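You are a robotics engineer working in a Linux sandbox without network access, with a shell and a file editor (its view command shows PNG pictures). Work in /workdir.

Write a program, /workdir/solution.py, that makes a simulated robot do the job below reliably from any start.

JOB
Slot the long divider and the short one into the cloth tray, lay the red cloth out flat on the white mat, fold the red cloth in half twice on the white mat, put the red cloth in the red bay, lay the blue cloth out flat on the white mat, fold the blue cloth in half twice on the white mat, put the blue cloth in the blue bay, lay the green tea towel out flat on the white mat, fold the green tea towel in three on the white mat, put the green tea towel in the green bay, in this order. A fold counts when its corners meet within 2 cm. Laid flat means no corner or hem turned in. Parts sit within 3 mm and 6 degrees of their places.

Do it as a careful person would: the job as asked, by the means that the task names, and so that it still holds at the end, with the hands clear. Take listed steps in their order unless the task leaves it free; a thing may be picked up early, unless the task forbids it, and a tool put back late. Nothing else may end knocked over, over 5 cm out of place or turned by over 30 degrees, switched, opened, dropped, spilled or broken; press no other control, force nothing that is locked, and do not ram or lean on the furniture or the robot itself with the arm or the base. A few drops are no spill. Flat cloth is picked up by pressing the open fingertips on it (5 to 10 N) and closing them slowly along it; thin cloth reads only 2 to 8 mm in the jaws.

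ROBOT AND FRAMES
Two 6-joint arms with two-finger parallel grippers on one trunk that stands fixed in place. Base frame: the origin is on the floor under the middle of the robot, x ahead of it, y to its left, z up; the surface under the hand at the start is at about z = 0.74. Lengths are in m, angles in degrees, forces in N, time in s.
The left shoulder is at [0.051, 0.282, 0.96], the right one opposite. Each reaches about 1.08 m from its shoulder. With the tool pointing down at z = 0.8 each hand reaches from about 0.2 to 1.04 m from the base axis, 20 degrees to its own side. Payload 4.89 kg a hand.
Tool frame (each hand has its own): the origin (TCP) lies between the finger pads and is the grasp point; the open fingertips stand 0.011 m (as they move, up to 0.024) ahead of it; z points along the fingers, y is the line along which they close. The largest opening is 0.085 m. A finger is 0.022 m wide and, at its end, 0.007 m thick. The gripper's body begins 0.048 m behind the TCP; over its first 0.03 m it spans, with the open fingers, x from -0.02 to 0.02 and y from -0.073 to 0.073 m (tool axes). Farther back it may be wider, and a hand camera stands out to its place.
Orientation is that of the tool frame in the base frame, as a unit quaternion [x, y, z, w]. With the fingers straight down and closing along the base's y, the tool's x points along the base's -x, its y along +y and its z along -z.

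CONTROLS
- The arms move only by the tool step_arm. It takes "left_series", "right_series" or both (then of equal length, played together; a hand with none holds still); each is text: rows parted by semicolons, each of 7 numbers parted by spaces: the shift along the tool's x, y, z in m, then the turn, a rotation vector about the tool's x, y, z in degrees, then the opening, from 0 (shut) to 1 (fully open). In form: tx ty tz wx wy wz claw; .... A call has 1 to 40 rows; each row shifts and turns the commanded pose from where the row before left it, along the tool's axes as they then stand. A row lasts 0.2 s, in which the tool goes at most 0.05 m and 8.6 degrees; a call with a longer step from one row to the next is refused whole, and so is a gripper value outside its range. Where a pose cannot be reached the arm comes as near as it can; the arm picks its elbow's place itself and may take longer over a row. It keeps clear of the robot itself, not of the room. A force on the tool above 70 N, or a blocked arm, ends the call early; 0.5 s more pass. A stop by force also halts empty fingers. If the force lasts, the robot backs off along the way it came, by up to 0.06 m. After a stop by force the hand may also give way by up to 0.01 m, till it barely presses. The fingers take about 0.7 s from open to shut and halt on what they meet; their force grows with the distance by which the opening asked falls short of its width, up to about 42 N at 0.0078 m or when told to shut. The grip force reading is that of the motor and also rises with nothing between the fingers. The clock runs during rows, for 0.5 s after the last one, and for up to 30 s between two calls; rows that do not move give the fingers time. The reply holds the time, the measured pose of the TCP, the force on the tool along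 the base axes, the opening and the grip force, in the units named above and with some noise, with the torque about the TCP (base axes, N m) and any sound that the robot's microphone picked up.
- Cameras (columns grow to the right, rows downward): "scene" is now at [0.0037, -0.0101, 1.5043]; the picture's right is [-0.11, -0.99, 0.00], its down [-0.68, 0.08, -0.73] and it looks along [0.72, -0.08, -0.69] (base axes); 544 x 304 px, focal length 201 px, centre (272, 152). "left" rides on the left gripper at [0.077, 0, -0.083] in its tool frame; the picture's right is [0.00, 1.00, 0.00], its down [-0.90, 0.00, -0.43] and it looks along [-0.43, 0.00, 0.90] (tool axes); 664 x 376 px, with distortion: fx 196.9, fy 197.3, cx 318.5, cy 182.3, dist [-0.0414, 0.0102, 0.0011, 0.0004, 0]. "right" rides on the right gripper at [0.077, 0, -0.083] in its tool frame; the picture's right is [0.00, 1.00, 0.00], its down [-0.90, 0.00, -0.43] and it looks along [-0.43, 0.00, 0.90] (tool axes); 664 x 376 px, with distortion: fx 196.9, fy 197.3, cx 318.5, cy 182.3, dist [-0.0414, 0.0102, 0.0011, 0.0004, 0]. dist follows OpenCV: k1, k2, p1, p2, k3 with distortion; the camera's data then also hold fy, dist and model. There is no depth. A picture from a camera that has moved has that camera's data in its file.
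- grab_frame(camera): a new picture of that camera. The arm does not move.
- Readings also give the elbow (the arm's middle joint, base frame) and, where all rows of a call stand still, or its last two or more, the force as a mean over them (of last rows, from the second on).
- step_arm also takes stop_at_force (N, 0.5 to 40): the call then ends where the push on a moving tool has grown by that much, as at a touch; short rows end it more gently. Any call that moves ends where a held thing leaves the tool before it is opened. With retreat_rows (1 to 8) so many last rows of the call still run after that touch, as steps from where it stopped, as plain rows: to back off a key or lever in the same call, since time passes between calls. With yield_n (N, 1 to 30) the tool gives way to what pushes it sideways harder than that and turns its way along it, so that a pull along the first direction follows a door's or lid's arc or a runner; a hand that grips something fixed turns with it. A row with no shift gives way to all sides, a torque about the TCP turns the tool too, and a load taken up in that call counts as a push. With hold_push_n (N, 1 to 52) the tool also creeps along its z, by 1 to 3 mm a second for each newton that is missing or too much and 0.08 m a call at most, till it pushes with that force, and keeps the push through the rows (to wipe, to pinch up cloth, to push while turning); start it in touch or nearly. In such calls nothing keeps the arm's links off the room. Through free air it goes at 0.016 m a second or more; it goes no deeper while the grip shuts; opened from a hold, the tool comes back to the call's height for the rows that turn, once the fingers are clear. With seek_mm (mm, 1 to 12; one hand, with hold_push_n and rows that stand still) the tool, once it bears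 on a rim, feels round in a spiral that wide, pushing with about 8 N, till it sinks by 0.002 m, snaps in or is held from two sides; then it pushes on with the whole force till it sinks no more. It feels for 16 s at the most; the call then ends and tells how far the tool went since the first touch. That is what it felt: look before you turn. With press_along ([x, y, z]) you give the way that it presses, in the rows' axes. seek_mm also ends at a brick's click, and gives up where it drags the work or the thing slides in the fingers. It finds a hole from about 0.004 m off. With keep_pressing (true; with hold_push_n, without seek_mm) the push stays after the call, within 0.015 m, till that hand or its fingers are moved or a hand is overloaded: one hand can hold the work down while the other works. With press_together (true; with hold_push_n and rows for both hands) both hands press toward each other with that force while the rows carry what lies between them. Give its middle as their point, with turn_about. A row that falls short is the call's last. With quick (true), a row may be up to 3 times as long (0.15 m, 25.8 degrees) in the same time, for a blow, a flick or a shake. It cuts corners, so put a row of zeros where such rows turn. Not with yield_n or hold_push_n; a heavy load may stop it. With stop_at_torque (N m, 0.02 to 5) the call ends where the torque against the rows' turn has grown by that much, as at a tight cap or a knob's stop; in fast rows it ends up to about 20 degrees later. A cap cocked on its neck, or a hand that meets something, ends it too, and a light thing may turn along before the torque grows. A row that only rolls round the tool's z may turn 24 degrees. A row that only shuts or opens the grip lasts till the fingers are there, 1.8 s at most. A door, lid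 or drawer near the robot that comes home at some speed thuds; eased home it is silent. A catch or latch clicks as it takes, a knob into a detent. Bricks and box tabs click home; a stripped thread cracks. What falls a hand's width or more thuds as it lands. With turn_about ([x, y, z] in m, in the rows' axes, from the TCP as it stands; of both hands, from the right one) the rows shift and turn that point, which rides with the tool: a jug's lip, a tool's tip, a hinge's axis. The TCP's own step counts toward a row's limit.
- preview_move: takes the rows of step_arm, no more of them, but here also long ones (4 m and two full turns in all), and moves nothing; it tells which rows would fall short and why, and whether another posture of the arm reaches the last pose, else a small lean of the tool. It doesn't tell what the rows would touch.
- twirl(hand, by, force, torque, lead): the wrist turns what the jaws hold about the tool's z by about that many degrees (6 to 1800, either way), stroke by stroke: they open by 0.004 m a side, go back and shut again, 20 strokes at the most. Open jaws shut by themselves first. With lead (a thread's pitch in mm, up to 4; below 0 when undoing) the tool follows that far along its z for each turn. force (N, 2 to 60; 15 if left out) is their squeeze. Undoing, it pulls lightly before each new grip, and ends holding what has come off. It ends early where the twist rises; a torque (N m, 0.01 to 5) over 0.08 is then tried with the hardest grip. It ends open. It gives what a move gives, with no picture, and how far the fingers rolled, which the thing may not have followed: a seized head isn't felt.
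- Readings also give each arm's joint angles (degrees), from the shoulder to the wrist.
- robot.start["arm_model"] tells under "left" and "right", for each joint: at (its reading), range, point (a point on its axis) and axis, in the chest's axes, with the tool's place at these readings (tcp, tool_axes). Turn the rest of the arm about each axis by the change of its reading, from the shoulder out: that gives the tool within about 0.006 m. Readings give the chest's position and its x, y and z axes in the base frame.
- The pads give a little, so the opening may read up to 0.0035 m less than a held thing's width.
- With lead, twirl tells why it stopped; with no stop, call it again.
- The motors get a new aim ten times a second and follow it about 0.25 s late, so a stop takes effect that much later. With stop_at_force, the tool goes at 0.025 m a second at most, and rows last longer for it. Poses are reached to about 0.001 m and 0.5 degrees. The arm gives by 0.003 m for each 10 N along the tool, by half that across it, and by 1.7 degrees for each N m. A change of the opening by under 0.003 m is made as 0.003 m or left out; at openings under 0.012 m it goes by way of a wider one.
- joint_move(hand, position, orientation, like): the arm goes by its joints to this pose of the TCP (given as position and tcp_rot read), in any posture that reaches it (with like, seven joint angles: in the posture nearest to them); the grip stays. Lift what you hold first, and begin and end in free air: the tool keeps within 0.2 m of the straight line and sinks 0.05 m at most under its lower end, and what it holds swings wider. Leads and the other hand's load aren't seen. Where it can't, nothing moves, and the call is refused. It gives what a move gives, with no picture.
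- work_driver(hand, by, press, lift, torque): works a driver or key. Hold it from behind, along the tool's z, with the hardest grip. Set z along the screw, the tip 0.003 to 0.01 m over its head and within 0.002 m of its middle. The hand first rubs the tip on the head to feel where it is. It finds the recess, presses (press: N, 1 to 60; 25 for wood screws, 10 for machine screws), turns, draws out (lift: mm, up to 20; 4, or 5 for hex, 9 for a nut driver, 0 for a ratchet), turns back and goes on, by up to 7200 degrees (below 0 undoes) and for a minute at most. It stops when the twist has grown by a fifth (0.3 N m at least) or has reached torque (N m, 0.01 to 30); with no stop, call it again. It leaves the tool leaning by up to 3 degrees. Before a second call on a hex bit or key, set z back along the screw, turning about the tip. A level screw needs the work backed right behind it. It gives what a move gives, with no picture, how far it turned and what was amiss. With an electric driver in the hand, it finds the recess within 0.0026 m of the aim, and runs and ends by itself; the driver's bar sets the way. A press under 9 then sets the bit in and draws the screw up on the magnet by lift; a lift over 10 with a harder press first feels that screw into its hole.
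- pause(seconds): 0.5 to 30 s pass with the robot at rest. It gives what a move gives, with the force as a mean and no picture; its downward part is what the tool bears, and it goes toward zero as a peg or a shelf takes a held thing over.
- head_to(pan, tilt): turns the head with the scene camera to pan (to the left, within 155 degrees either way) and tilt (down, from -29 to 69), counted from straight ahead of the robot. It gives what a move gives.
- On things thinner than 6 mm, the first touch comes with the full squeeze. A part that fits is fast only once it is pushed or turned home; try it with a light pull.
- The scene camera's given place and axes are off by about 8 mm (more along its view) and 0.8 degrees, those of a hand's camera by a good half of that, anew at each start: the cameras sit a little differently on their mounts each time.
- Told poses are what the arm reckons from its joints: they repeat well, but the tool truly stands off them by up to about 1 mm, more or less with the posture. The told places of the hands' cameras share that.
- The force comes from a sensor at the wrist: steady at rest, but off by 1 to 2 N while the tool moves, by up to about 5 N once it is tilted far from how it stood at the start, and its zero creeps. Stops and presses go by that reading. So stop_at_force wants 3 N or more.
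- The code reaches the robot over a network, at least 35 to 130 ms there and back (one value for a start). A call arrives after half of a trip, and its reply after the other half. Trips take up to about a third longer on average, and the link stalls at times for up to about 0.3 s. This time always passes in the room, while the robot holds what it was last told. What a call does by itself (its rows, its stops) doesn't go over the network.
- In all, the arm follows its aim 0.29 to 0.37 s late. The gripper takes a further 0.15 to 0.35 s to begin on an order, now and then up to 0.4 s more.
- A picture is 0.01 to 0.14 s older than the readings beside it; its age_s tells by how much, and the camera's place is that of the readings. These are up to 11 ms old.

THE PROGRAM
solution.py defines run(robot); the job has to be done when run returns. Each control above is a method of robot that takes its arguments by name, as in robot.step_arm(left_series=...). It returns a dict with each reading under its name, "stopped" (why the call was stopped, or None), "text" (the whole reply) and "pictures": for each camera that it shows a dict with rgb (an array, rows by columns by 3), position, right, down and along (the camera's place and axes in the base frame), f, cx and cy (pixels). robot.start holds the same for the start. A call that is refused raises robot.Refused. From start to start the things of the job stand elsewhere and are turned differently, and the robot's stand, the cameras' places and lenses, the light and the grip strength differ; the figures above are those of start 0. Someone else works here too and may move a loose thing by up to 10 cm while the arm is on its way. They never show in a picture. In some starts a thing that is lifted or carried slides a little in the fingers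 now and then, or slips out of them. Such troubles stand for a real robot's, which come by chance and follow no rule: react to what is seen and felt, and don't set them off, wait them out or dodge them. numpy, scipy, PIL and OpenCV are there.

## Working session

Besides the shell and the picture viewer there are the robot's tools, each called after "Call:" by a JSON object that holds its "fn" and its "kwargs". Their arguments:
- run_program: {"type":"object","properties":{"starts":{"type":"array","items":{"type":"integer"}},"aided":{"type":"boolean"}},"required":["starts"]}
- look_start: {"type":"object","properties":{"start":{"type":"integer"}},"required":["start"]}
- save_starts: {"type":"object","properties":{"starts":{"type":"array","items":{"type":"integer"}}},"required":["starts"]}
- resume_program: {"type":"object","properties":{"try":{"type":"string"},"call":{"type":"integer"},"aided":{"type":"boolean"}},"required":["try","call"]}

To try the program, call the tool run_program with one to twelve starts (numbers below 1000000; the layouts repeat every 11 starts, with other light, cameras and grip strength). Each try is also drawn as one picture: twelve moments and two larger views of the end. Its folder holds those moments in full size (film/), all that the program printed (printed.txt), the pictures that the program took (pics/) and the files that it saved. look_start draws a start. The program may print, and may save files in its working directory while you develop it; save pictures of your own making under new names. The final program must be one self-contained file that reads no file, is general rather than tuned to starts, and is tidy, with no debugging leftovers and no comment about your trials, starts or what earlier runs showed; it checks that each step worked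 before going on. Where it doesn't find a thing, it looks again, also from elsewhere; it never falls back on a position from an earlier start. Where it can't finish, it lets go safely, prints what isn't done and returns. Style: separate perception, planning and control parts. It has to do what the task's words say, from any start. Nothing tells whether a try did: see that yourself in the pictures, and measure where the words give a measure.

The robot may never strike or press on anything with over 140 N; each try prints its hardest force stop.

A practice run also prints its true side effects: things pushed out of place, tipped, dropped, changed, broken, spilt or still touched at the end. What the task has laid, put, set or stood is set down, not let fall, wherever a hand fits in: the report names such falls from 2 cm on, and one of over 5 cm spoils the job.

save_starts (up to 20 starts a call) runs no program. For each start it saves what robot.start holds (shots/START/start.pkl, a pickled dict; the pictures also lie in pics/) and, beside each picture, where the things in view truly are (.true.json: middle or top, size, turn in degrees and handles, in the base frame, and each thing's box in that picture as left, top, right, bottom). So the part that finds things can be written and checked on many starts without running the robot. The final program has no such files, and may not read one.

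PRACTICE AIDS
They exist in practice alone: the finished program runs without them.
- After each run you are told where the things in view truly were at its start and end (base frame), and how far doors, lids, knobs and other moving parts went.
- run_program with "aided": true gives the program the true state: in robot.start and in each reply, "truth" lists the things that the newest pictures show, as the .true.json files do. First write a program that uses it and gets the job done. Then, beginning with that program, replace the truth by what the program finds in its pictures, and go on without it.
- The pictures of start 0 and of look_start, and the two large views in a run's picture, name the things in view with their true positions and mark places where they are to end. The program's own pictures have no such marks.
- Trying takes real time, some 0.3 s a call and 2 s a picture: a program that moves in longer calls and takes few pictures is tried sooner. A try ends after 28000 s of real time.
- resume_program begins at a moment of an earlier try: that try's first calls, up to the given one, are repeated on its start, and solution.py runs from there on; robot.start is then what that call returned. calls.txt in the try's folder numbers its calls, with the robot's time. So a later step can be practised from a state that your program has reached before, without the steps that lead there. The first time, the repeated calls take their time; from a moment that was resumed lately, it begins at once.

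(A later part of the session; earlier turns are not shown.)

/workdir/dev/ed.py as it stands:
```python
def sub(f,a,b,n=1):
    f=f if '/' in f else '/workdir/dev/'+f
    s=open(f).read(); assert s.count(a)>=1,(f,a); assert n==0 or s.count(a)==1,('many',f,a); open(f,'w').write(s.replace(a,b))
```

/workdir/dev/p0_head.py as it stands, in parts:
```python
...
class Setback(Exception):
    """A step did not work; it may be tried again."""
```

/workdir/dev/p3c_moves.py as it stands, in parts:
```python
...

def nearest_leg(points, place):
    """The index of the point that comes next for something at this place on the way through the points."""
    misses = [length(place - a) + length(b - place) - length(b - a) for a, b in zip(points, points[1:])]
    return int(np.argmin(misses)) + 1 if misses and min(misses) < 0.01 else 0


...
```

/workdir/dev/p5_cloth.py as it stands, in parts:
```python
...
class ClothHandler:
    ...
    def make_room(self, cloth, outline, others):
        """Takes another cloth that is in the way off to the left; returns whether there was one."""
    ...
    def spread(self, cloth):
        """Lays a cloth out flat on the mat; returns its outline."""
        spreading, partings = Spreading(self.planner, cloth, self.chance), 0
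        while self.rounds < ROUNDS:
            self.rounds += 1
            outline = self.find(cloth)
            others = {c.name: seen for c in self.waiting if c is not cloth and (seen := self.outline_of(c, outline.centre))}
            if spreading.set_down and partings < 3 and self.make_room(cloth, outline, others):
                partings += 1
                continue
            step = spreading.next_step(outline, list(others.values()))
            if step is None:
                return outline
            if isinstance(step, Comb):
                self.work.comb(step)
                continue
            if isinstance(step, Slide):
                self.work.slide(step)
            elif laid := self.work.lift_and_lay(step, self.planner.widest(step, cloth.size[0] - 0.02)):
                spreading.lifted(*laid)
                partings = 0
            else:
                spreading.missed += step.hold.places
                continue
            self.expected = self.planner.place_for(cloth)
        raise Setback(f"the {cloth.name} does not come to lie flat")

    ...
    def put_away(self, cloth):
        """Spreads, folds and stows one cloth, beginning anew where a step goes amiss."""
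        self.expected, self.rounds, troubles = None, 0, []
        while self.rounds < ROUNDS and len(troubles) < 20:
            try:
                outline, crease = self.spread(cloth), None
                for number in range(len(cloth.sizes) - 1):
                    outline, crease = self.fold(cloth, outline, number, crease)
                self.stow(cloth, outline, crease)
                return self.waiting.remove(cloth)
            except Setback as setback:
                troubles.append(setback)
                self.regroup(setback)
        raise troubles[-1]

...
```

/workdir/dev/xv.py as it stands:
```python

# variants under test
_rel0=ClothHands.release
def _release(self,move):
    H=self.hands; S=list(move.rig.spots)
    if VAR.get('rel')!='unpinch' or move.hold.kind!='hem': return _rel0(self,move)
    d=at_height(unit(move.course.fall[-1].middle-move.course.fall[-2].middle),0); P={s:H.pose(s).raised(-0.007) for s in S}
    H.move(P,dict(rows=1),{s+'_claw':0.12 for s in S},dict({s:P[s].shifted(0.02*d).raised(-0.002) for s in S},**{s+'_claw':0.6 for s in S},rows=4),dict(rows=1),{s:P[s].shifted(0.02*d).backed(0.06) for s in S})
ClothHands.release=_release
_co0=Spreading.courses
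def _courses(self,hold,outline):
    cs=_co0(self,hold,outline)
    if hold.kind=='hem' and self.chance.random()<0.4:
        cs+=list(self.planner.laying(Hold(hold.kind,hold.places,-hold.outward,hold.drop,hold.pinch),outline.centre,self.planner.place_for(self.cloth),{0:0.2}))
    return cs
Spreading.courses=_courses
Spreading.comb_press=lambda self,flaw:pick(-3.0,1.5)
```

View /workdir/v/a.png

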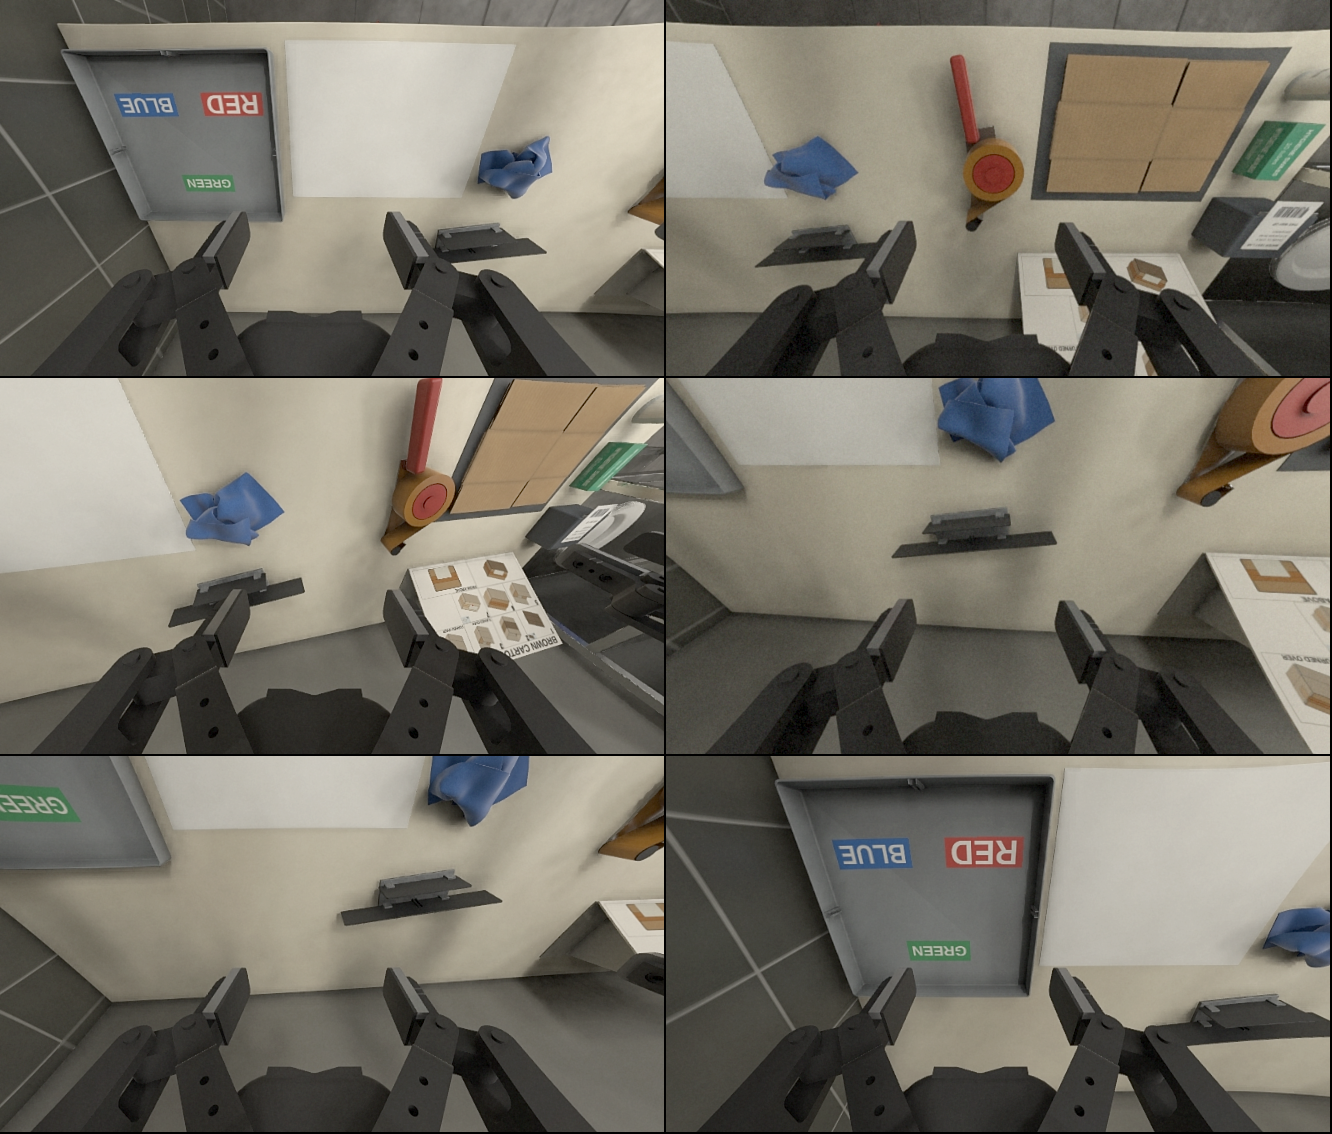

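```bash
cd /workdir; python3 - <<'P'
exec(open('/workdir/dev/ed.py').read())
s=open('dev/p3c_moves.py').read()
i=s.index('def nearest_leg'); j=s.index('def nearest_leg',i+10); open('dev/p3c_moves.py','w').write(s[:i]+s[j:])
sub('p0_head.py','''    """A step did not work; it may be tried again."""
''','''    """A step did not work; it may be tried again."""


class Impasse(Setback):
    """A step cannot be done, and trying again would only do harm."""
''')
sub('p5_cloth.py','''            if spreading.set_down and partings < 3 and self.make_room(cloth, outline, others):
                partings += 1
                continue
''','''            if spreading.set_down and self.make_room(cloth, outline, others):
                partings += 1
                if partings > 3:
                    raise Impasse(f"the {cloth.name} is caught in another cloth and does not come free")
                continue
''')
sub('p5_cloth.py','''            except Setback as setback:
                troubles.append(setback)
''','''            except Impasse:
                raise
            except Setback as setback:
                troubles.append(setback)
''')
P
echo 'CAP[0]=3600' > dev/xc.py; dev/build.sh dev/dbg.py dev/devlib.py dev/xv.py dev/xc.py
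```

```text
2654 solution.py
```

Call:
{"fn": "run_program", "kwargs": {"starts": [0,2,3,4,5,7,8,9,10,20,15,19], "aided": true}}

```text
start 0: the program ran to its end; ended at 300 s after 145 calls; force stops 0; side effects: none; picture: runs/028_start0/film.png
truly, at the start (base frame, m): long divider middle [1.071, 0.129, 0.765], turned 50.0 degrees; short divider middle [0.936, 0.209, 0.771], turned -85.0 degrees; red cloth middle [0.74, 0.204, 0.755], its own corners [[0.727, 0.285, 0.741], [0.707, 0.188, 0.753], [0.7, 0.096, 0.743], [0.718, 0.15, 0.743]], 27% lying open; white mat top [0.74, -0.08, 0.742], turned -90.0 degrees; red bay top [0.692, -0.37, 0.744], turned -90.0 degrees; blue cloth middle [0.834, 0.211, 0.757], its own corners [[0.847, 0.188, 0.741], [0.799, 0.135, 0.75], [0.886, 0.243, 0.766], [0.883, 0.247, 0.741]], 18% lying open; blue bay top [0.692, -0.53, 0.744], turned -90.0 degrees; green tea towel middle [0.708, 0.374, 0.757], its own corners [[0.766, 0.448, 0.751], [0.744, 0.371, 0.741], [0.687, 0.29, 0.745], [0.659, 0.414, 0.741]], 21% lying open; green bay top [0.851, -0.45, 0.744], turned -90.0 degrees; divider stand middle [0.958, 0.21, 0.751], turned -85.0 degrees; cloth tray middle [0.77, -0.45, 0.757], turned -90.0 degrees; red tape gun middle [0.764, 0.554, 0.769], turned 10.0 degrees
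truly, at the end (base frame, m): long divider middle [0.773, -0.45, 0.769], turned -90.0 degrees; short divider middle [0.692, -0.45, 0.769], turned 0.0 degrees; red cloth middle [0.74, 0.204, 0.755], its own corners [[0.727, 0.285, 0.741], [0.707, 0.188, 0.753], [0.7, 0.096, 0.743], [0.718, 0.15, 0.743]], 27% lying open; white mat top [0.74, -0.08, 0.742], turned -90.0 degrees; red bay top [0.692, -0.37, 0.744], turned -90.0 degrees; blue cloth middle [0.834, 0.211, 0.757], its own corners [[0.847, 0.188, 0.741], [0.799, 0.135, 0.75], [0.886, 0.243, 0.766], [0.883, 0.247, 0.741]], 18% lying open; green tea towel middle [0.708, 0.374, 0.757], its own corners [[0.766, 0.448, 0.751], [0.744, 0.371, 0.741], [0.687, 0.29, 0.745], [0.659, 0.414, 0.741]], 21% lying open; green bay top [0.851, -0.45, 0.744], turned -90.0 degrees; red tape gun middle [0.764, 0.554, 0.769], turned 10.0 degrees; divider stand middle [0.957, 0.21, 0.751], turned -85.0 degrees

start 2: the program ran to its end; ended at 275 s after 184 calls; force stops 0; side effects: none; picture: runs/028_start2/film.png
truly, at the start (base frame, m): long divider middle [1.031, 0.042, 0.771], turned -63.0 degrees; short divider middle [0.992, 0.022, 0.771], turned -63.0 degrees; red cloth middle [0.696, 0.089, 0.758], its own corners [[0.679, 0.156, 0.741], [0.662, 0.058, 0.741], [0.71, -0.012, 0.743], [0.782, 0.037, 0.743]], 29% lying open; white mat top [0.74, -0.18, 0.742], turned -90.0 degrees; red bay top [0.692, -0.47, 0.744], turned -90.0 degrees; blue cloth middle [0.811, 0.104, 0.759], its own corners [[0.837, 0.093, 0.741], [0.747, 0.033, 0.741], [0.911, 0.165, 0.741], [0.812, 0.191, 0.741]], 33% lying open; blue bay top [0.692, -0.63, 0.744], turned -90.0 degrees; green tea towel middle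 [0.708, 0.274, 0.757], its own corners [[0.766, 0.348, 0.751], [0.744, 0.271, 0.741], [0.687, 0.19, 0.745], [0.659, 0.314, 0.741]], 21% lying open; green bay top [0.851, -0.55, 0.744], turned -90.0 degrees; red tape gun middle [0.764, 0.454, 0.769], turned 10.0 degrees; divider stand middle [1.011, 0.032, 0.751], turned -63.0 degrees; cloth tray middle [0.77, -0.55, 0.757], turned -90.0 degrees
truly, at the end (base frame, m): long divider middle [1.031, 0.042, 0.771], turned -63.0 degrees; short divider middle [0.992, 0.022, 0.771], turned -63.0 degrees; red cloth middle [0.696, 0.089, 0.758], its own corners [[0.679, 0.156, 0.741], [0.662, 0.058, 0.741], [0.71, -0.012, 0.743], [0.782, 0.037, 0.743]], 29% lying open; white mat top [0.74, -0.18, 0.742], turned -90.0 degrees; red bay top [0.692, -0.47, 0.744], turned -90.0 degrees; blue cloth middle [0.811, 0.104, 0.759], its own corners [[0.837, 0.093, 0.741], [0.747, 0.033, 0.741], [0.911, 0.165, 0.741], [0.812, 0.191, 0.741]], 33% lying open; blue bay top [0.692, -0.63, 0.744], turned -90.0 degrees; green tea towel middle [0.708, 0.274, 0.757], its own corners [[0.766, 0.348, 0.751], [0.744, 0.271, 0.741], [0.687, 0.19, 0.745], [0.659, 0.314, 0.741]], 21% lying open; green bay top [0.851, -0.55, 0.744], turned -90.0 degrees; red tape gun middle [0.764, 0.454, 0.769], turned 10.0 degrees; cloth tray middle [0.77, -0.55, 0.757], turned -90.0 degrees
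truly, parts that move: brown carton right bottom flap turns from 90 (shut) to 0 (open) degrees: -0 at the start, -0 to -0 on the way, -0 at the end; brown carton back bottom flap turns from 90 (shut) to 0 (open) degrees: 0 at the start, 0 to 0 on the way, 0 at the end
Stopped because the long divider was not found. Not done: slot in the long divider; slot in the short divider; lay out, fold and stow the red cloth; lay out, fold and stow the blue cloth; lay out, fold and stow the green tea towel.

start 3: the program ran to its end; ended at 524 s after 299 calls; force stops 1, the hardest at 70 N; side effects: none; picture: runs/028_start3/film.png
truly, at the start (base frame, m): long divider middle [1.009, 0.194, 0.771], turned -65.0 degrees; short divider middle [0.969, 0.175, 0.771], turned -65.0 degrees; red cloth middle [0.712, 0.169, 0.758], its own corners [[0.68, 0.255, 0.741], [0.686, 0.144, 0.749], [0.688, 0.086, 0.743], [0.794, 0.113, 0.741]], 29% lying open; white mat top [0.74, -0.08, 0.742], turned -90.0 degrees; red bay top [0.692, -0.37, 0.744], turned -90.0 degrees; blue cloth middle [0.818, 0.21, 0.755], its own corners [[0.849, 0.194, 0.741], [0.799, 0.12, 0.764], [0.832, 0.149, 0.747], [0.861, 0.31, 0.741]], 31% lying open; blue bay top [0.692, -0.53, 0.744], turned -90.0 degrees; green tea towel middle [0.708, 0.374, 0.757], its own corners [[0.766, 0.448, 0.751], [0.744, 0.371, 0.741], [0.687, 0.29, 0.745], [0.659, 0.414, 0.741]], 21% lying open; red tape gun middle [0.764, 0.554, 0.769], turned 10.0 degrees
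truly, at the end (base frame, m): long divider middle [0.774, -0.449, 0.769], turned 90.0 degrees; short divider middle [0.919, 0.175, 0.745], turned -71.0 degrees; red cloth middle [0.712, 0.169, 0.757], its own corners [[0.68, 0.255, 0.741], [0.686, 0.144, 0.749], [0.688, 0.086, 0.743], [0.794, 0.114, 0.741]], 29% lying open; white mat top [0.74, -0.08, 0.742], turned -90.0 degrees; red bay top [0.693, -0.37, 0.744], turned -90.0 degrees; blue cloth middle [0.816, 0.208, 0.754], its own corners [[0.846, 0.189, 0.741], [0.796, 0.116, 0.763], [0.838, 0.136, 0.75], [0.861, 0.309, 0.741]], 32% lying open; blue bay top [0.693, -0.53, 0.744], turned -90.0 degrees; green tea towel middle [0.708, 0.374, 0.757], its own corners [[0.766, 0.448, 0.751], [0.744, 0.371, 0.741], [0.687, 0.29, 0.745], [0.659, 0.414, 0.741]], 21% lying open; green bay top [0.852, -0.45, 0.744], turned -90.0 degrees; cloth tray middle [0.77, -0.45, 0.757], turned -90.0 degrees; red tape gun middle [0.764, 0.554, 0.769], turned 10.0 degrees
Stopped because the left hand does not hold the short divider. Not done: slot in the short divider; lay out, fold and stow the red cloth; lay out, fold and stow the blue cloth; lay out, fold and stow the green tea towel.

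start 4: the program ran to its end; ended at 262 s after 138 calls; force stops 0; side effects: none; picture: runs/028_start4/film.png
truly, at the start (base frame, m): long divider middle [0.964, 0.29, 0.765], turned -94.0 degrees; short divider middle [1.058, 0.19, 0.771], turned -108.0 degrees; red cloth middle [0.724, 0.211, 0.756], its own corners [[0.654, 0.31, 0.741], [0.669, 0.197, 0.744], [0.707, 0.13, 0.743], [0.776, 0.168, 0.741]], 29% lying open; white mat top [0.74, -0.03, 0.742], turned -90.0 degrees; red bay top [0.692, -0.32, 0.744], turned -90.0 degrees; blue cloth middle [0.834, 0.261, 0.757], its own corners [[0.847, 0.238, 0.741], [0.8, 0.185, 0.749], [0.885, 0.293, 0.766], [0.883, 0.297, 0.741]], 18% lying open; blue bay top [0.692, -0.48, 0.744], turned -90.0 degrees; green tea towel middle [0.668, 0.404, 0.755], its own corners [[0.723, 0.518, 0.741], [0.706, 0.408, 0.741], [0.713, 0.331, 0.745], [0.593, 0.381, 0.741]], 30% lying open; green bay top [0.851, -0.4, 0.744], turned -90.0 degrees; red tape gun middle [0.764, 0.604, 0.769], turned 10.0 degrees; cloth tray middle [0.77, -0.4, 0.757], turned -90.0 degrees
truly, at the end (base frame, m): long divider middle [0.775, -0.4, 0.769], turned 90.0 degrees; red cloth middle [0.724, 0.211, 0.756], its own corners [[0.654, 0.31, 0.741], [0.669, 0.197, 0.744], [0.707, 0.13, 0.743], [0.776, 0.168, 0.741]], 29% lying open; white mat top [0.74, -0.03, 0.742], turned -90.0 degrees; blue cloth middle [0.834, 0.261, 0.757], its own corners [[0.847, 0.238, 0.741], [0.8, 0.185, 0.749], [0.885, 0.293, 0.766], [0.883, 0.297, 0.741]], 18% lying open; green tea towel middle [0.668, 0.404, 0.755], its own corners [[0.723, 0.518, 0.741], [0.706, 0.408, 0.741], [0.713, 0.331, 0.745], [0.593, 0.381, 0.741]],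 30% lying open; green bay top [0.853, -0.4, 0.744], turned -90.0 degrees; red tape gun middle [0.764, 0.604, 0.769], turned 10.0 degrees; divider stand middle [1.044, 0.187, 0.751], turned -131.0 degrees

start 5: the program ran to its end; ended at 364 s after 185 calls; force stops 0; side effects: none; picture: runs/028_start5/film.png
truly, at the start (base frame, m): long divider middle [0.984, 0.158, 0.771], turned -92.0 degrees; short divider middle [0.94, 0.16, 0.771], turned -92.0 degrees; red cloth middle [0.719, 0.172, 0.759], its own corners [[0.639, 0.229, 0.741], [0.685, 0.151, 0.741], [0.685, 0.099, 0.743], [0.734, 0.131, 0.786]], 20% lying open; white mat top [0.74, -0.08, 0.742], turned -90.0 degrees; red bay top [0.692, -0.37, 0.744], turned -90.0 degrees; blue cloth middle [0.825, 0.197, 0.759], its own corners [[0.859, 0.17, 0.741], [0.796, 0.126, 0.741], [0.876, 0.153, 0.771], [0.856, 0.305, 0.741]], 31% lying open; blue bay top [0.692, -0.53, 0.744], turned -90.0 degrees; green tea towel middle [0.745, 0.355, 0.757], its own corners [[0.807, 0.461, 0.741], [0.788, 0.353, 0.741], [0.783, 0.287, 0.743], [0.66, 0.357, 0.741]], 28% lying open; green bay top [0.851, -0.45, 0.744], turned -90.0 degrees; red tape gun middle [0.764, 0.554, 0.769], turned 10.0 degrees; cloth tray middle [0.77, -0.45, 0.757], turned -90.0 degrees; divider stand middle [0.962, 0.159, 0.751], turned -92.0 degrees
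truly, at the end (base frame, m): long divider middle [0.773, -0.45, 0.769], turned 90.0 degrees; short divider middle [0.692, -0.45, 0.769], turned -180.0 degrees; red cloth middle [0.719, 0.172, 0.759], its own corners [[0.639, 0.229, 0.741], [0.685, 0.151, 0.741], [0.685, 0.099, 0.743], [0.734, 0.131, 0.786]], 20% lying open; white mat top [0.74, -0.08, 0.742], turned -90.0 degrees; red bay top [0.691, -0.37, 0.744], turned -90.0 degrees; blue cloth middle [0.825, 0.197, 0.759], its own corners [[0.859, 0.17, 0.741], [0.796, 0.126, 0.741], [0.876, 0.153, 0.771], [0.856, 0.305, 0.741]], 31% lying open; green tea towel middle [0.745, 0.355, 0.757], its own corners [[0.807, 0.461, 0.741], [0.788, 0.353, 0.741], [0.783, 0.287, 0.743], [0.66, 0.357, 0.741]], 28% lying open; green bay top [0.85, -0.45, 0.744], turned -90.0 degrees; red tape gun middle [0.764, 0.554, 0.769], turned 10.0 degrees; divider stand middle [0.961, 0.159, 0.751], turned -89.0 degrees

start 7: the program ran to its end; ended at 240 s after 76 calls; force stops 0; side effects: none; picture: runs/028_start7/film.png
truly, at the start (base frame, m): long divider middle [1.073, 0.195, 0.765], turned 78.0 degrees; short divider middle [0.93, 0.202, 0.771], turned -92.0 degrees; red cloth middle [0.732, 0.199, 0.759], its own corners [[0.698, 0.301, 0.741], [0.682, 0.187, 0.745], [0.708, 0.09, 0.743], [0.753, 0.208, 0.795]], 26% lying open; white mat top [0.74, -0.08, 0.742], turned -90.0 degrees; red bay top [0.692, -0.37, 0.744], turned -90.0 degrees; blue cloth middle [0.834, 0.211, 0.757], its own corners [[0.847, 0.188, 0.741], [0.799, 0.135, 0.75], [0.885, 0.243, 0.766], [0.883, 0.247, 0.741]], 18% lying open; blue bay top [0.692, -0.53, 0.744], turned -90.0 degrees; green tea towel middle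 [0.708, 0.374, 0.757], its own corners [[0.766, 0.448, 0.751], [0.744, 0.371, 0.741], [0.686, 0.29, 0.748], [0.659, 0.414, 0.741]], 21% lying open; green bay top [0.851, -0.45, 0.744], turned -90.0 degrees
truly, at the end (base frame, m): long divider middle [1.073, 0.195, 0.765], turned 78.0 degrees; short divider middle [0.93, 0.202, 0.771], turned -92.0 degrees; red cloth middle [0.732, 0.199, 0.759], its own corners [[0.698, 0.301, 0.741], [0.682, 0.187, 0.745], [0.708, 0.09, 0.743], [0.753, 0.208, 0.795]], 26% lying open; white mat top [0.74, -0.08, 0.742], turned -90.0 degrees; red bay top [0.692, -0.37, 0.744], turned -90.0 degrees; blue cloth middle [0.834, 0.211, 0.757], its own corners [[0.847, 0.188, 0.741], [0.799, 0.135, 0.75], [0.885, 0.243, 0.766], [0.883, 0.247, 0.741]], 18% lying open; blue bay top [0.692, -0.53, 0.744], turned -90.0 degrees; green tea towel middle [0.708, 0.374, 0.757], its own corners [[0.766, 0.448, 0.751], [0.744, 0.371, 0.741], [0.686, 0.29, 0.748], [0.659, 0.414, 0.741]], 21% lying open; green bay top [0.851, -0.45, 0.744], turned -90.0 degrees; cloth tray middle [0.77, -0.45, 0.757], turned -90.0 degrees; red tape gun middle [0.764, 0.554, 0.769], turned 10.0 degrees
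Stopped because the long divider is out of reach. Not done: slot in the long divider; slot in the short divider; lay out, fold and stow the red cloth; lay out, fold and stow the blue cloth; lay out, fold and stow the green tea towel.

start 8: the program ran to its end; ended at 238 s after 76 calls; force stops 0; side effects: none; picture: runs/028_start8/film.png
truly, at the start (base frame, m): long divider middle [1.109, 0.263, 0.765], turned -86.0 degrees; short divider middle [0.933, 0.28, 0.771], turned -90.0 degrees; red cloth middle [0.724, 0.215, 0.757], its own corners [[0.718, 0.293, 0.741], [0.666, 0.246, 0.746], [0.695, 0.102, 0.743], [0.747, 0.192, 0.786]], 32% lying open; white mat top [0.74, -0.03, 0.742], turned -90.0 degrees; red bay top [0.692, -0.32, 0.744], turned -90.0 degrees; blue cloth middle [0.834, 0.261, 0.757], its own corners [[0.847, 0.238, 0.741], [0.799, 0.185, 0.75], [0.886, 0.293, 0.766], [0.883, 0.297, 0.741]], 18% lying open; blue bay top [0.692, -0.48, 0.744], turned -90.0 degrees; green tea towel middle [0.651, 0.398, 0.754], its own corners [[0.726, 0.495, 0.741], [0.696, 0.396, 0.741], [0.686, 0.339, 0.741], [0.591, 0.402, 0.741]], 31% lying open; green bay top [0.851, -0.4, 0.744], turned -90.0 degrees
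truly, at the end (base frame, m): long divider middle [1.109, 0.263, 0.765], turned -86.0 degrees; short divider middle [0.933, 0.28, 0.771], turned -90.0 degrees; red cloth middle [0.724, 0.215, 0.757], its own corners [[0.718, 0.293, 0.741], [0.666, 0.246, 0.746], [0.695, 0.102, 0.743], [0.747, 0.192, 0.786]], 32% lying open; white mat top [0.74, -0.03, 0.742], turned -90.0 degrees; red bay top [0.692, -0.32, 0.744], turned -90.0 degrees; blue cloth middle [0.834, 0.261, 0.757], its own corners [[0.847, 0.238, 0.741], [0.799, 0.185, 0.75], [0.886, 0.293, 0.766], [0.883, 0.297, 0.741]], 18% lying open; blue bay top [0.692, -0.48, 0.744], turned -90.0 degrees; green tea towel middle [0.651, 0.398, 0.754], its own corners [[0.726, 0.495, 0.741], [0.696, 0.396, 0.741], [0.686, 0.339, 0.741], [0.591, 0.402, 0.741]], 31% lying open; green bay top [0.851, -0.4, 0.744], turned -90.0 degrees; cloth tray middle [0.77, -0.4, 0.757], turned -90.0 degrees
Stopped because the long divider is out of reach. Not done: slot in the long divider; slot in the short divider; lay out, fold and stow the red cloth; lay out, fold and stow the blue cloth; lay out, fold and stow the green tea towel.

start 9: the program ran to its end; ended at 275 s after 138 calls; force stops 0; side effects: none; picture: runs/028_start9/film.png
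truly, at the start (base frame, m): long divider middle [0.978, -0.108, 0.771], turned -81.0 degrees; short divider middle [0.935, -0.114, 0.771], turned -81.0 degrees; red cloth middle [0.714, -0.136, 0.758], its own corners [[0.706, -0.046, 0.741], [0.668, -0.136, 0.743], [0.642, -0.228, 0.745], [0.762, -0.203, 0.755]], 32% lying open; white mat top [0.74, -0.38, 0.742], turned -90.0 degrees; red bay top [0.692, -0.67, 0.744], turned -90.0 degrees; blue cloth middle [0.808, -0.114, 0.756], its own corners [[0.84, -0.118, 0.742], [0.772, -0.189, 0.741], [0.868, -0.154, 0.746], [0.822, 0.001, 0.741]], 29% lying open; blue bay top [0.692, -0.83, 0.744], turned -90.0 degrees; green tea towel middle [0.708, 0.074, 0.757], its own corners [[0.766, 0.148, 0.751], [0.744, 0.071, 0.741], [0.687, -0.01, 0.745], [0.659, 0.114, 0.741]], 21% lying open; green bay top [0.851, -0.75, 0.744], turned -90.0 degrees; red tape gun middle [0.764, 0.254, 0.769], turned 10.0 degrees
truly, at the end (base frame, m): long divider middle [0.774, -0.751, 0.769], turned -90.0 degrees; short divider middle [0.692, -0.751, 0.769], turned 180.0 degrees; red cloth middle [0.714, -0.136, 0.758], its own corners [[0.706, -0.046, 0.741], [0.668, -0.136, 0.743], [0.642, -0.228, 0.745], [0.762, -0.203, 0.755]], 32% lying open; white mat top [0.74, -0.38, 0.742], turned -90.0 degrees; red bay top [0.692, -0.67, 0.744], turned -90.0 degrees; blue cloth middle [0.808, -0.114, 0.756], its own corners [[0.84, -0.118, 0.742], [0.772, -0.189, 0.741], [0.868, -0.154, 0.746], [0.822, 0.001, 0.741]], 29% lying open; green tea towel middle [0.708, 0.074, 0.757], its own corners [[0.766, 0.148, 0.751], [0.744, 0.071, 0.741], [0.687, -0.01, 0.745], [0.659, 0.114, 0.741]], 21% lying open; green bay top [0.851, -0.75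, 0.744], turned -90.0 degrees; red tape gun middle [0.764, 0.254, 0.769], turned 10.0 degrees; divider stand middle [0.958, -0.111, 0.751], turned -81.0 degrees
truly, parts that move: brown carton right bottom flap turns from 90 (shut) to 0 (open) degrees: -0 at the start, -0 to -0 on the way, -0 at the end; brown carton back bottom flap turns from 90 (shut) to 0 (open) degrees: 0 at the start, 0 to 0 on the way, 0 at the end; brown carton right wall turns from 90 (shut) to 0 (open) degrees: 2 at the start, 2 to 2 on the way, 2 at the end; brown carton back wall turns from 90 (shut) to 0 (open) degrees: 178 at the start, 178 to 178 on the way, 178 at the end; brown carton front bottom flap turns from 90 (shut) to 0 (open) degrees: 0 at the start, 0 to 0 on the way, 0 at the end; brown carton left bottom flap turns from 90 (shut) to 0 (open) degrees: 0 at the start, 0 to 0 on the way, 0 at the end; brown carton back top flap turns from 90 (shut) to 0 (open) degrees: 0 at the start, 0 to 0 on the way, 0 at the end

start 10: the program ran to its end; ended at 220 s after 76 calls; force stops 0; side effects: none; picture: runs/028_start10/film.png
truly, at the start (base frame, m): long divider middle [1.098, 0.28, 0.765], turned -104.0 degrees; short divider middle [0.93, 0.21, 0.771], turned -93.0 degrees; red cloth middle [0.737, 0.203, 0.758], its own corners [[0.707, 0.264, 0.741], [0.702, 0.155, 0.751], [0.731, 0.088, 0.743], [0.716, 0.186, 0.781]], 25% lying open; white mat top [0.74, -0.08, 0.742], turned -90.0 degrees; red bay top [0.692, -0.37, 0.744], turned -90.0 degrees; blue cloth middle [0.834, 0.211, 0.757], its own corners [[0.847, 0.188, 0.741], [0.799, 0.135, 0.75], [0.886, 0.243, 0.766], [0.883, 0.247, 0.741]], 18% lying open; blue bay top [0.692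, -0.53, 0.744], turned -90.0 degrees; green tea towel middle [0.708, 0.374, 0.757], its own corners [[0.766, 0.448, 0.751], [0.744, 0.371, 0.741], [0.687, 0.29, 0.745], [0.659, 0.414, 0.741]], 21% lying open; green bay top [0.851, -0.45, 0.744], turned -90.0 degrees
truly, at the end (base frame, m): long divider middle [1.098, 0.28, 0.765], turned -104.0 degrees; short divider middle [0.93, 0.21, 0.771], turned -93.0 degrees; red cloth middle [0.737, 0.203, 0.758], its own corners [[0.707, 0.264, 0.741], [0.702, 0.155, 0.751], [0.731, 0.088, 0.743], [0.716, 0.186, 0.781]], 25% lying open; white mat top [0.74, -0.08, 0.742], turned -90.0 degrees; red bay top [0.692, -0.37, 0.744], turned -90.0 degrees; blue cloth middle [0.834, 0.211, 0.757], its own corners [[0.847, 0.188, 0.741], [0.799, 0.135, 0.75], [0.886, 0.243, 0.766], [0.883, 0.247, 0.741]], 18% lying open; blue bay top [0.692, -0.53, 0.744], turned -90.0 degrees; green tea towel middle [0.708, 0.374, 0.757], its own corners [[0.766, 0.448, 0.751], [0.744, 0.371, 0.741], [0.687, 0.29, 0.745], [0.659, 0.414, 0.741]], 21% lying open; green bay top [0.851, -0.45, 0.744], turned -90.0 degrees; cloth tray middle [0.77, -0.45, 0.757], turned -90.0 degrees; red tape gun middle [0.764, 0.554, 0.769], turned 10.0 degrees
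Stopped because the long divider is out of reach. Not done: slot in the long divider; slot in the short divider; lay out, fold and stow the red cloth; lay out, fold and stow the blue cloth; lay out, fold and stow the green tea towel.

start 20: the program ran to its end; ended at 350 s after 186 calls; force stops 0; side effects: none; picture: runs/028_start20/film.png
truly, at the start (base frame, m): long divider middle [0.978, -0.108, 0.771], turned -81.0 degrees; short divider middle [0.935, -0.114, 0.771], turned -81.0 degrees; red cloth middle [0.714, -0.136, 0.758], its own corners [[0.706, -0.046, 0.741], [0.668, -0.136, 0.743], [0.642, -0.228, 0.745], [0.762, -0.203, 0.755]], 32% lying open; white mat top [0.74, -0.38, 0.742], turned -90.0 degrees; red bay top [0.692, -0.67, 0.744], turned -90.0 degrees; blue cloth middle [0.808, -0.114, 0.756], its own corners [[0.84, -0.118, 0.742], [0.772, -0.189, 0.741], [0.868, -0.154, 0.746], [0.822, 0.001, 0.741]], 29% lying open; blue bay top [0.692, -0.83, 0.744], turned -90.0 degrees; green tea towel middle [0.708, 0.074, 0.757], its own corners [[0.766, 0.148, 0.751], [0.744, 0.071, 0.741], [0.687, -0.01, 0.745], [0.659, 0.114, 0.741]], 21% lying open; green bay top [0.851, -0.75, 0.744], turned -90.0 degrees; red tape gun middle [0.764, 0.254, 0.769], turned 10.0 degrees; cloth tray middle [0.77, -0.75, 0.757], turned -90.0 degrees
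truly, at the end (base frame, m): long divider middle [0.771, -0.75, 0.769], turned -90.0 degrees; short divider middle [0.69, -0.75, 0.769], turned 0.0 degrees; red cloth middle [0.714, -0.136, 0.758], its own corners [[0.706, -0.046, 0.741], [0.668, -0.136, 0.743], [0.642, -0.228, 0.745], [0.762, -0.203, 0.755]], 32% lying open; white mat top [0.74, -0.38, 0.742], turned -90.0 degrees; red bay top [0.69, -0.67, 0.744], turned -90.0 degrees; blue cloth middle [0.808, -0.114, 0.756], its own corners [[0.84, -0.118, 0.742], [0.772, -0.189, 0.741], [0.868, -0.154, 0.746], [0.822, 0.001, 0.741]], 29% lying open; green tea towel middle [0.708, 0.074, 0.757], its own corners [[0.766, 0.148, 0.751], [0.744, 0.071, 0.741], [0.687, -0.01, 0.745], [0.659, 0.114, 0.741]], 21% lying open; green bay top [0.848, -0.751, 0.744], turned -90.0 degrees; red tape gun middle [0.764, 0.254, 0.769], turned 10.0 degrees; divider stand middle [0.96, -0.111, 0.751], turned -82.0 degrees
truly, parts that move: brown carton right bottom flap turns from 90 (shut) to 0 (open) degrees: -0 at the start, -0 to -0 on the way, -0 at the end; brown carton back bottom flap turns from 90 (shut) to 0 (open) degrees: 0 at the start, 0 to 0 on the way, 0 at the end; brown carton right wall turns from 90 (shut) to 0 (open) degrees: 2 at the start, 2 to 2 on the way, 2 at the end; brown carton back wall turns from 90 (shut) to 0 (open) degrees: 178 at the start, 178 to 178 on the way, 178 at the end; brown carton front bottom flap turns from 90 (shut) to 0 (open) degrees: 0 at the start, 0 to 0 on the way, 0 at the end; brown carton left bottom flap turns from 90 (shut) to 0 (open) degrees: 0 at the start, 0 to 0 on the way, 0 at the end; brown carton back top flap turns from 90 (shut) to 0 (open) degrees: 0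 at the start, 0 to 0 on the way, 0 at the end

start 15: the program ran to its end; ended at 279 s after 140 calls; force stops 0; side effects: none; picture: runs/028_start15/film.png
truly, at the start (base frame, m): long divider middle [0.964, 0.29, 0.765], turned -94.0 degrees; short divider middle [1.058, 0.19, 0.771], turned -108.0 degrees; red cloth middle [0.724, 0.211, 0.756], its own corners [[0.654, 0.31, 0.741], [0.669, 0.197, 0.744], [0.707, 0.13, 0.743], [0.776, 0.168, 0.741]], 29% lying open; white mat top [0.74, -0.03, 0.742], turned -90.0 degrees; red bay top [0.692, -0.32, 0.744], turned -90.0 degrees; blue cloth middle [0.834, 0.261, 0.757], its own corners [[0.847, 0.238, 0.741], [0.8, 0.185, 0.749], [0.885, 0.293, 0.766], [0.883, 0.297, 0.741]], 18% lying open; blue bay top [0.692, -0.48, 0.744], turned -90.0 degrees; green tea towel middle [0.668, 0.404, 0.755], its own corners [[0.723, 0.518, 0.741], [0.706, 0.408, 0.741], [0.713, 0.331, 0.745], [0.593, 0.381, 0.741]], 30% lying open; green bay top [0.851, -0.4, 0.744], turned -90.0 degrees; red tape gun middle [0.764, 0.604, 0.769], turned 10.0 degrees; cloth tray middle [0.77, -0.4, 0.757], turned -90.0 degrees
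truly, at the end (base frame, m): long divider middle [0.774, -0.4, 0.769], turned 90.0 degrees; short divider middle [0.694, -0.4, 0.769], turned 0.0 degrees; red cloth middle [0.724, 0.211, 0.756], its own corners [[0.654, 0.31, 0.741], [0.669, 0.197, 0.744], [0.707, 0.13, 0.743], [0.776, 0.168, 0.741]], 29% lying open; white mat top [0.74, -0.03, 0.742], turned -90.0 degrees; red bay top [0.692, -0.32, 0.744], turned -90.0 degrees; blue cloth middle [0.834, 0.261, 0.757], its own corners [[0.847, 0.238, 0.741], [0.8, 0.185, 0.749], [0.885, 0.293, 0.766], [0.883, 0.297, 0.741]], 18% lying open; green tea towel middle [0.668, 0.404, 0.755], its own corners [[0.723, 0.518, 0.741], [0.706, 0.408, 0.741], [0.713, 0.331, 0.745], [0.593, 0.381, 0.741]], 30% lying open; green bay top [0.851, -0.4, 0.744], turned -90.0 degrees; red tape gun middle [0.764, 0.604, 0.769], turned 10.0 degrees; divider stand middle [1.045, 0.185, 0.751], turned -132.0 degrees

start 19: the program ran to its end; ended at 239 s after 76 calls; force stops 0; side effects: none; picture: runs/028_start19/film.png
truly, at the start (base frame, m): long divider middle [1.109, 0.263, 0.765], turned -86.0 degrees; short divider middle [0.933, 0.28, 0.771], turned -90.0 degrees; red cloth middle [0.724, 0.215, 0.757], its own corners [[0.718, 0.293, 0.741], [0.666, 0.246, 0.746], [0.695, 0.102, 0.743], [0.747, 0.192, 0.786]], 32% lying open; white mat top [0.74, -0.03, 0.742], turned -90.0 degrees; red bay top [0.692, -0.32, 0.744], turned -90.0 degrees; blue cloth middle [0.834, 0.261, 0.757], its own corners [[0.847, 0.238, 0.741], [0.799, 0.185, 0.75], [0.886, 0.293, 0.766], [0.883, 0.297, 0.741]], 18% lying open; blue bay top [0.692, -0.48, 0.744], turned -90.0 degrees; green tea towel middle [0.651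, 0.398, 0.754], its own corners [[0.726, 0.495, 0.741], [0.696, 0.396, 0.741], [0.686, 0.339, 0.741], [0.591, 0.402, 0.741]], 31% lying open; green bay top [0.851, -0.4, 0.744], turned -90.0 degrees; red tape gun middle [0.764, 0.604, 0.769], turned 10.0 degrees; cloth tray middle [0.77, -0.4, 0.757], turned -90.0 degrees
truly, at the end (base frame, m): long divider middle [1.109, 0.263, 0.765], turned -86.0 degrees; short divider middle [0.933, 0.28, 0.771], turned -90.0 degrees; red cloth middle [0.724, 0.215, 0.757], its own corners [[0.718, 0.293, 0.741], [0.666, 0.246, 0.746], [0.695, 0.102, 0.743], [0.747, 0.192, 0.786]], 32% lying open; white mat top [0.74, -0.03, 0.742], turned -90.0 degrees; red bay top [0.692, -0.32, 0.744], turned -90.0 degrees; blue cloth middle [0.834, 0.261, 0.757], its own corners [[0.847, 0.238, 0.741], [0.799, 0.185, 0.75], [0.886, 0.293, 0.766], [0.883, 0.297, 0.741]], 18% lying open; blue bay top [0.692, -0.48, 0.744], turned -90.0 degrees; green tea towel middle [0.651, 0.398, 0.754], its own corners [[0.726, 0.495, 0.741], [0.696, 0.396, 0.741], [0.686, 0.339, 0.741], [0.591, 0.402, 0.741]], 31% lying open; green bay top [0.851, -0.4, 0.744], turned -90.0 degrees; cloth tray middle [0.77, -0.4, 0.757], turned -90.0 degrees
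Stopped because the long divider is out of reach. Not done: slot in the long divider; slot in the short divider; lay out, fold and stow the red cloth; lay out, fold and stow the blue cloth; lay out, fold and stow the green tea towel.
```

```bash
cd /workdir; for r in $(ls -d runs/028_* | sort -t t -k3 -n); do echo "$r: $(grep -a 'DONE\|SETBACK\|FLAT\|Error\|TimeUp$\|DIV' $r/log.txt | sed 's/(\[.*)//; s/  */ /g; s/divider//' | cut -c1-70 | tr '\n' ';' | cut -c1-700)"; done
```

```text
runs/028_start0:  DONE long  T219; DONE short  T385;TypeError: can't multiply sequence by non-int of type 'numpy.bool';
runs/028_start2:  DIV setback long  the long divider was not found; DIV setback long  the long divider was not found; DIV setback long  the long divider was not found; DIV setback long  the long divider was not found;
runs/028_start3:  DONE long  T184; DIV setback short  the left hand does not hold the short divider; DIV setback short  the short divider was not found; DIV setback short  the left hand does not hold the short divider; DIV setback short  the left hand does not hold the short divider; DIV setback short  the short divider was not found; DIV setback short  the left hand does not hold the short divider;
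runs/028_start4:  DONE long  T193; DONE short  T323;TypeError: can't multiply sequence by non-int of type 'numpy.bool';
runs/028_start5:  DIV setback long  the long divider does not find its slots; DONE long  T321; DONE short  T475;TypeError: can't multiply sequence by non-int of type 'numpy.bool';
runs/028_start7:  DIV setback long  the long divider is out of reach; DIV setback long  the long divider is out of reach; DIV setback long  the long divider is out of reach; DIV setback long  the long divider is out of reach;
runs/028_start8:  DIV setback long  the long divider is out of reach; DIV setback long  the long divider is out of reach; DIV setback long  the long divider is out of reach; DIV setback long  the long divider is out of reach;
runs/028_start9:  DONE long  T192; DONE short  T328;TypeError: can't multiply sequence by non-int of type 'numpy.bool';
runs/028_start10:  DIV setback long  the long divider is out of reach; DIV setback long  the long divider is out of reach; DIV setback long  the long divider is out of reach; DIV setback long  the long divider is out of reach;
runs/028_start15:  DONE long  T199; DONE short  T361;TypeError: can't multiply sequence by non-int of type 'numpy.bool';
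runs/028_start19:  DIV setback long  the long divider is out of reach; DIV setback long  the long divider is out of reach; DIV setback long  the long divider is out of reach; DIV setback long  the long divider is out of reach;
runs/028_start20:  DIV setback long  the long divider does not find its slots; DONE long  T274; DONE short  T407;TypeError: can't multiply sequence by non-int of type 'numpy.bool';
```

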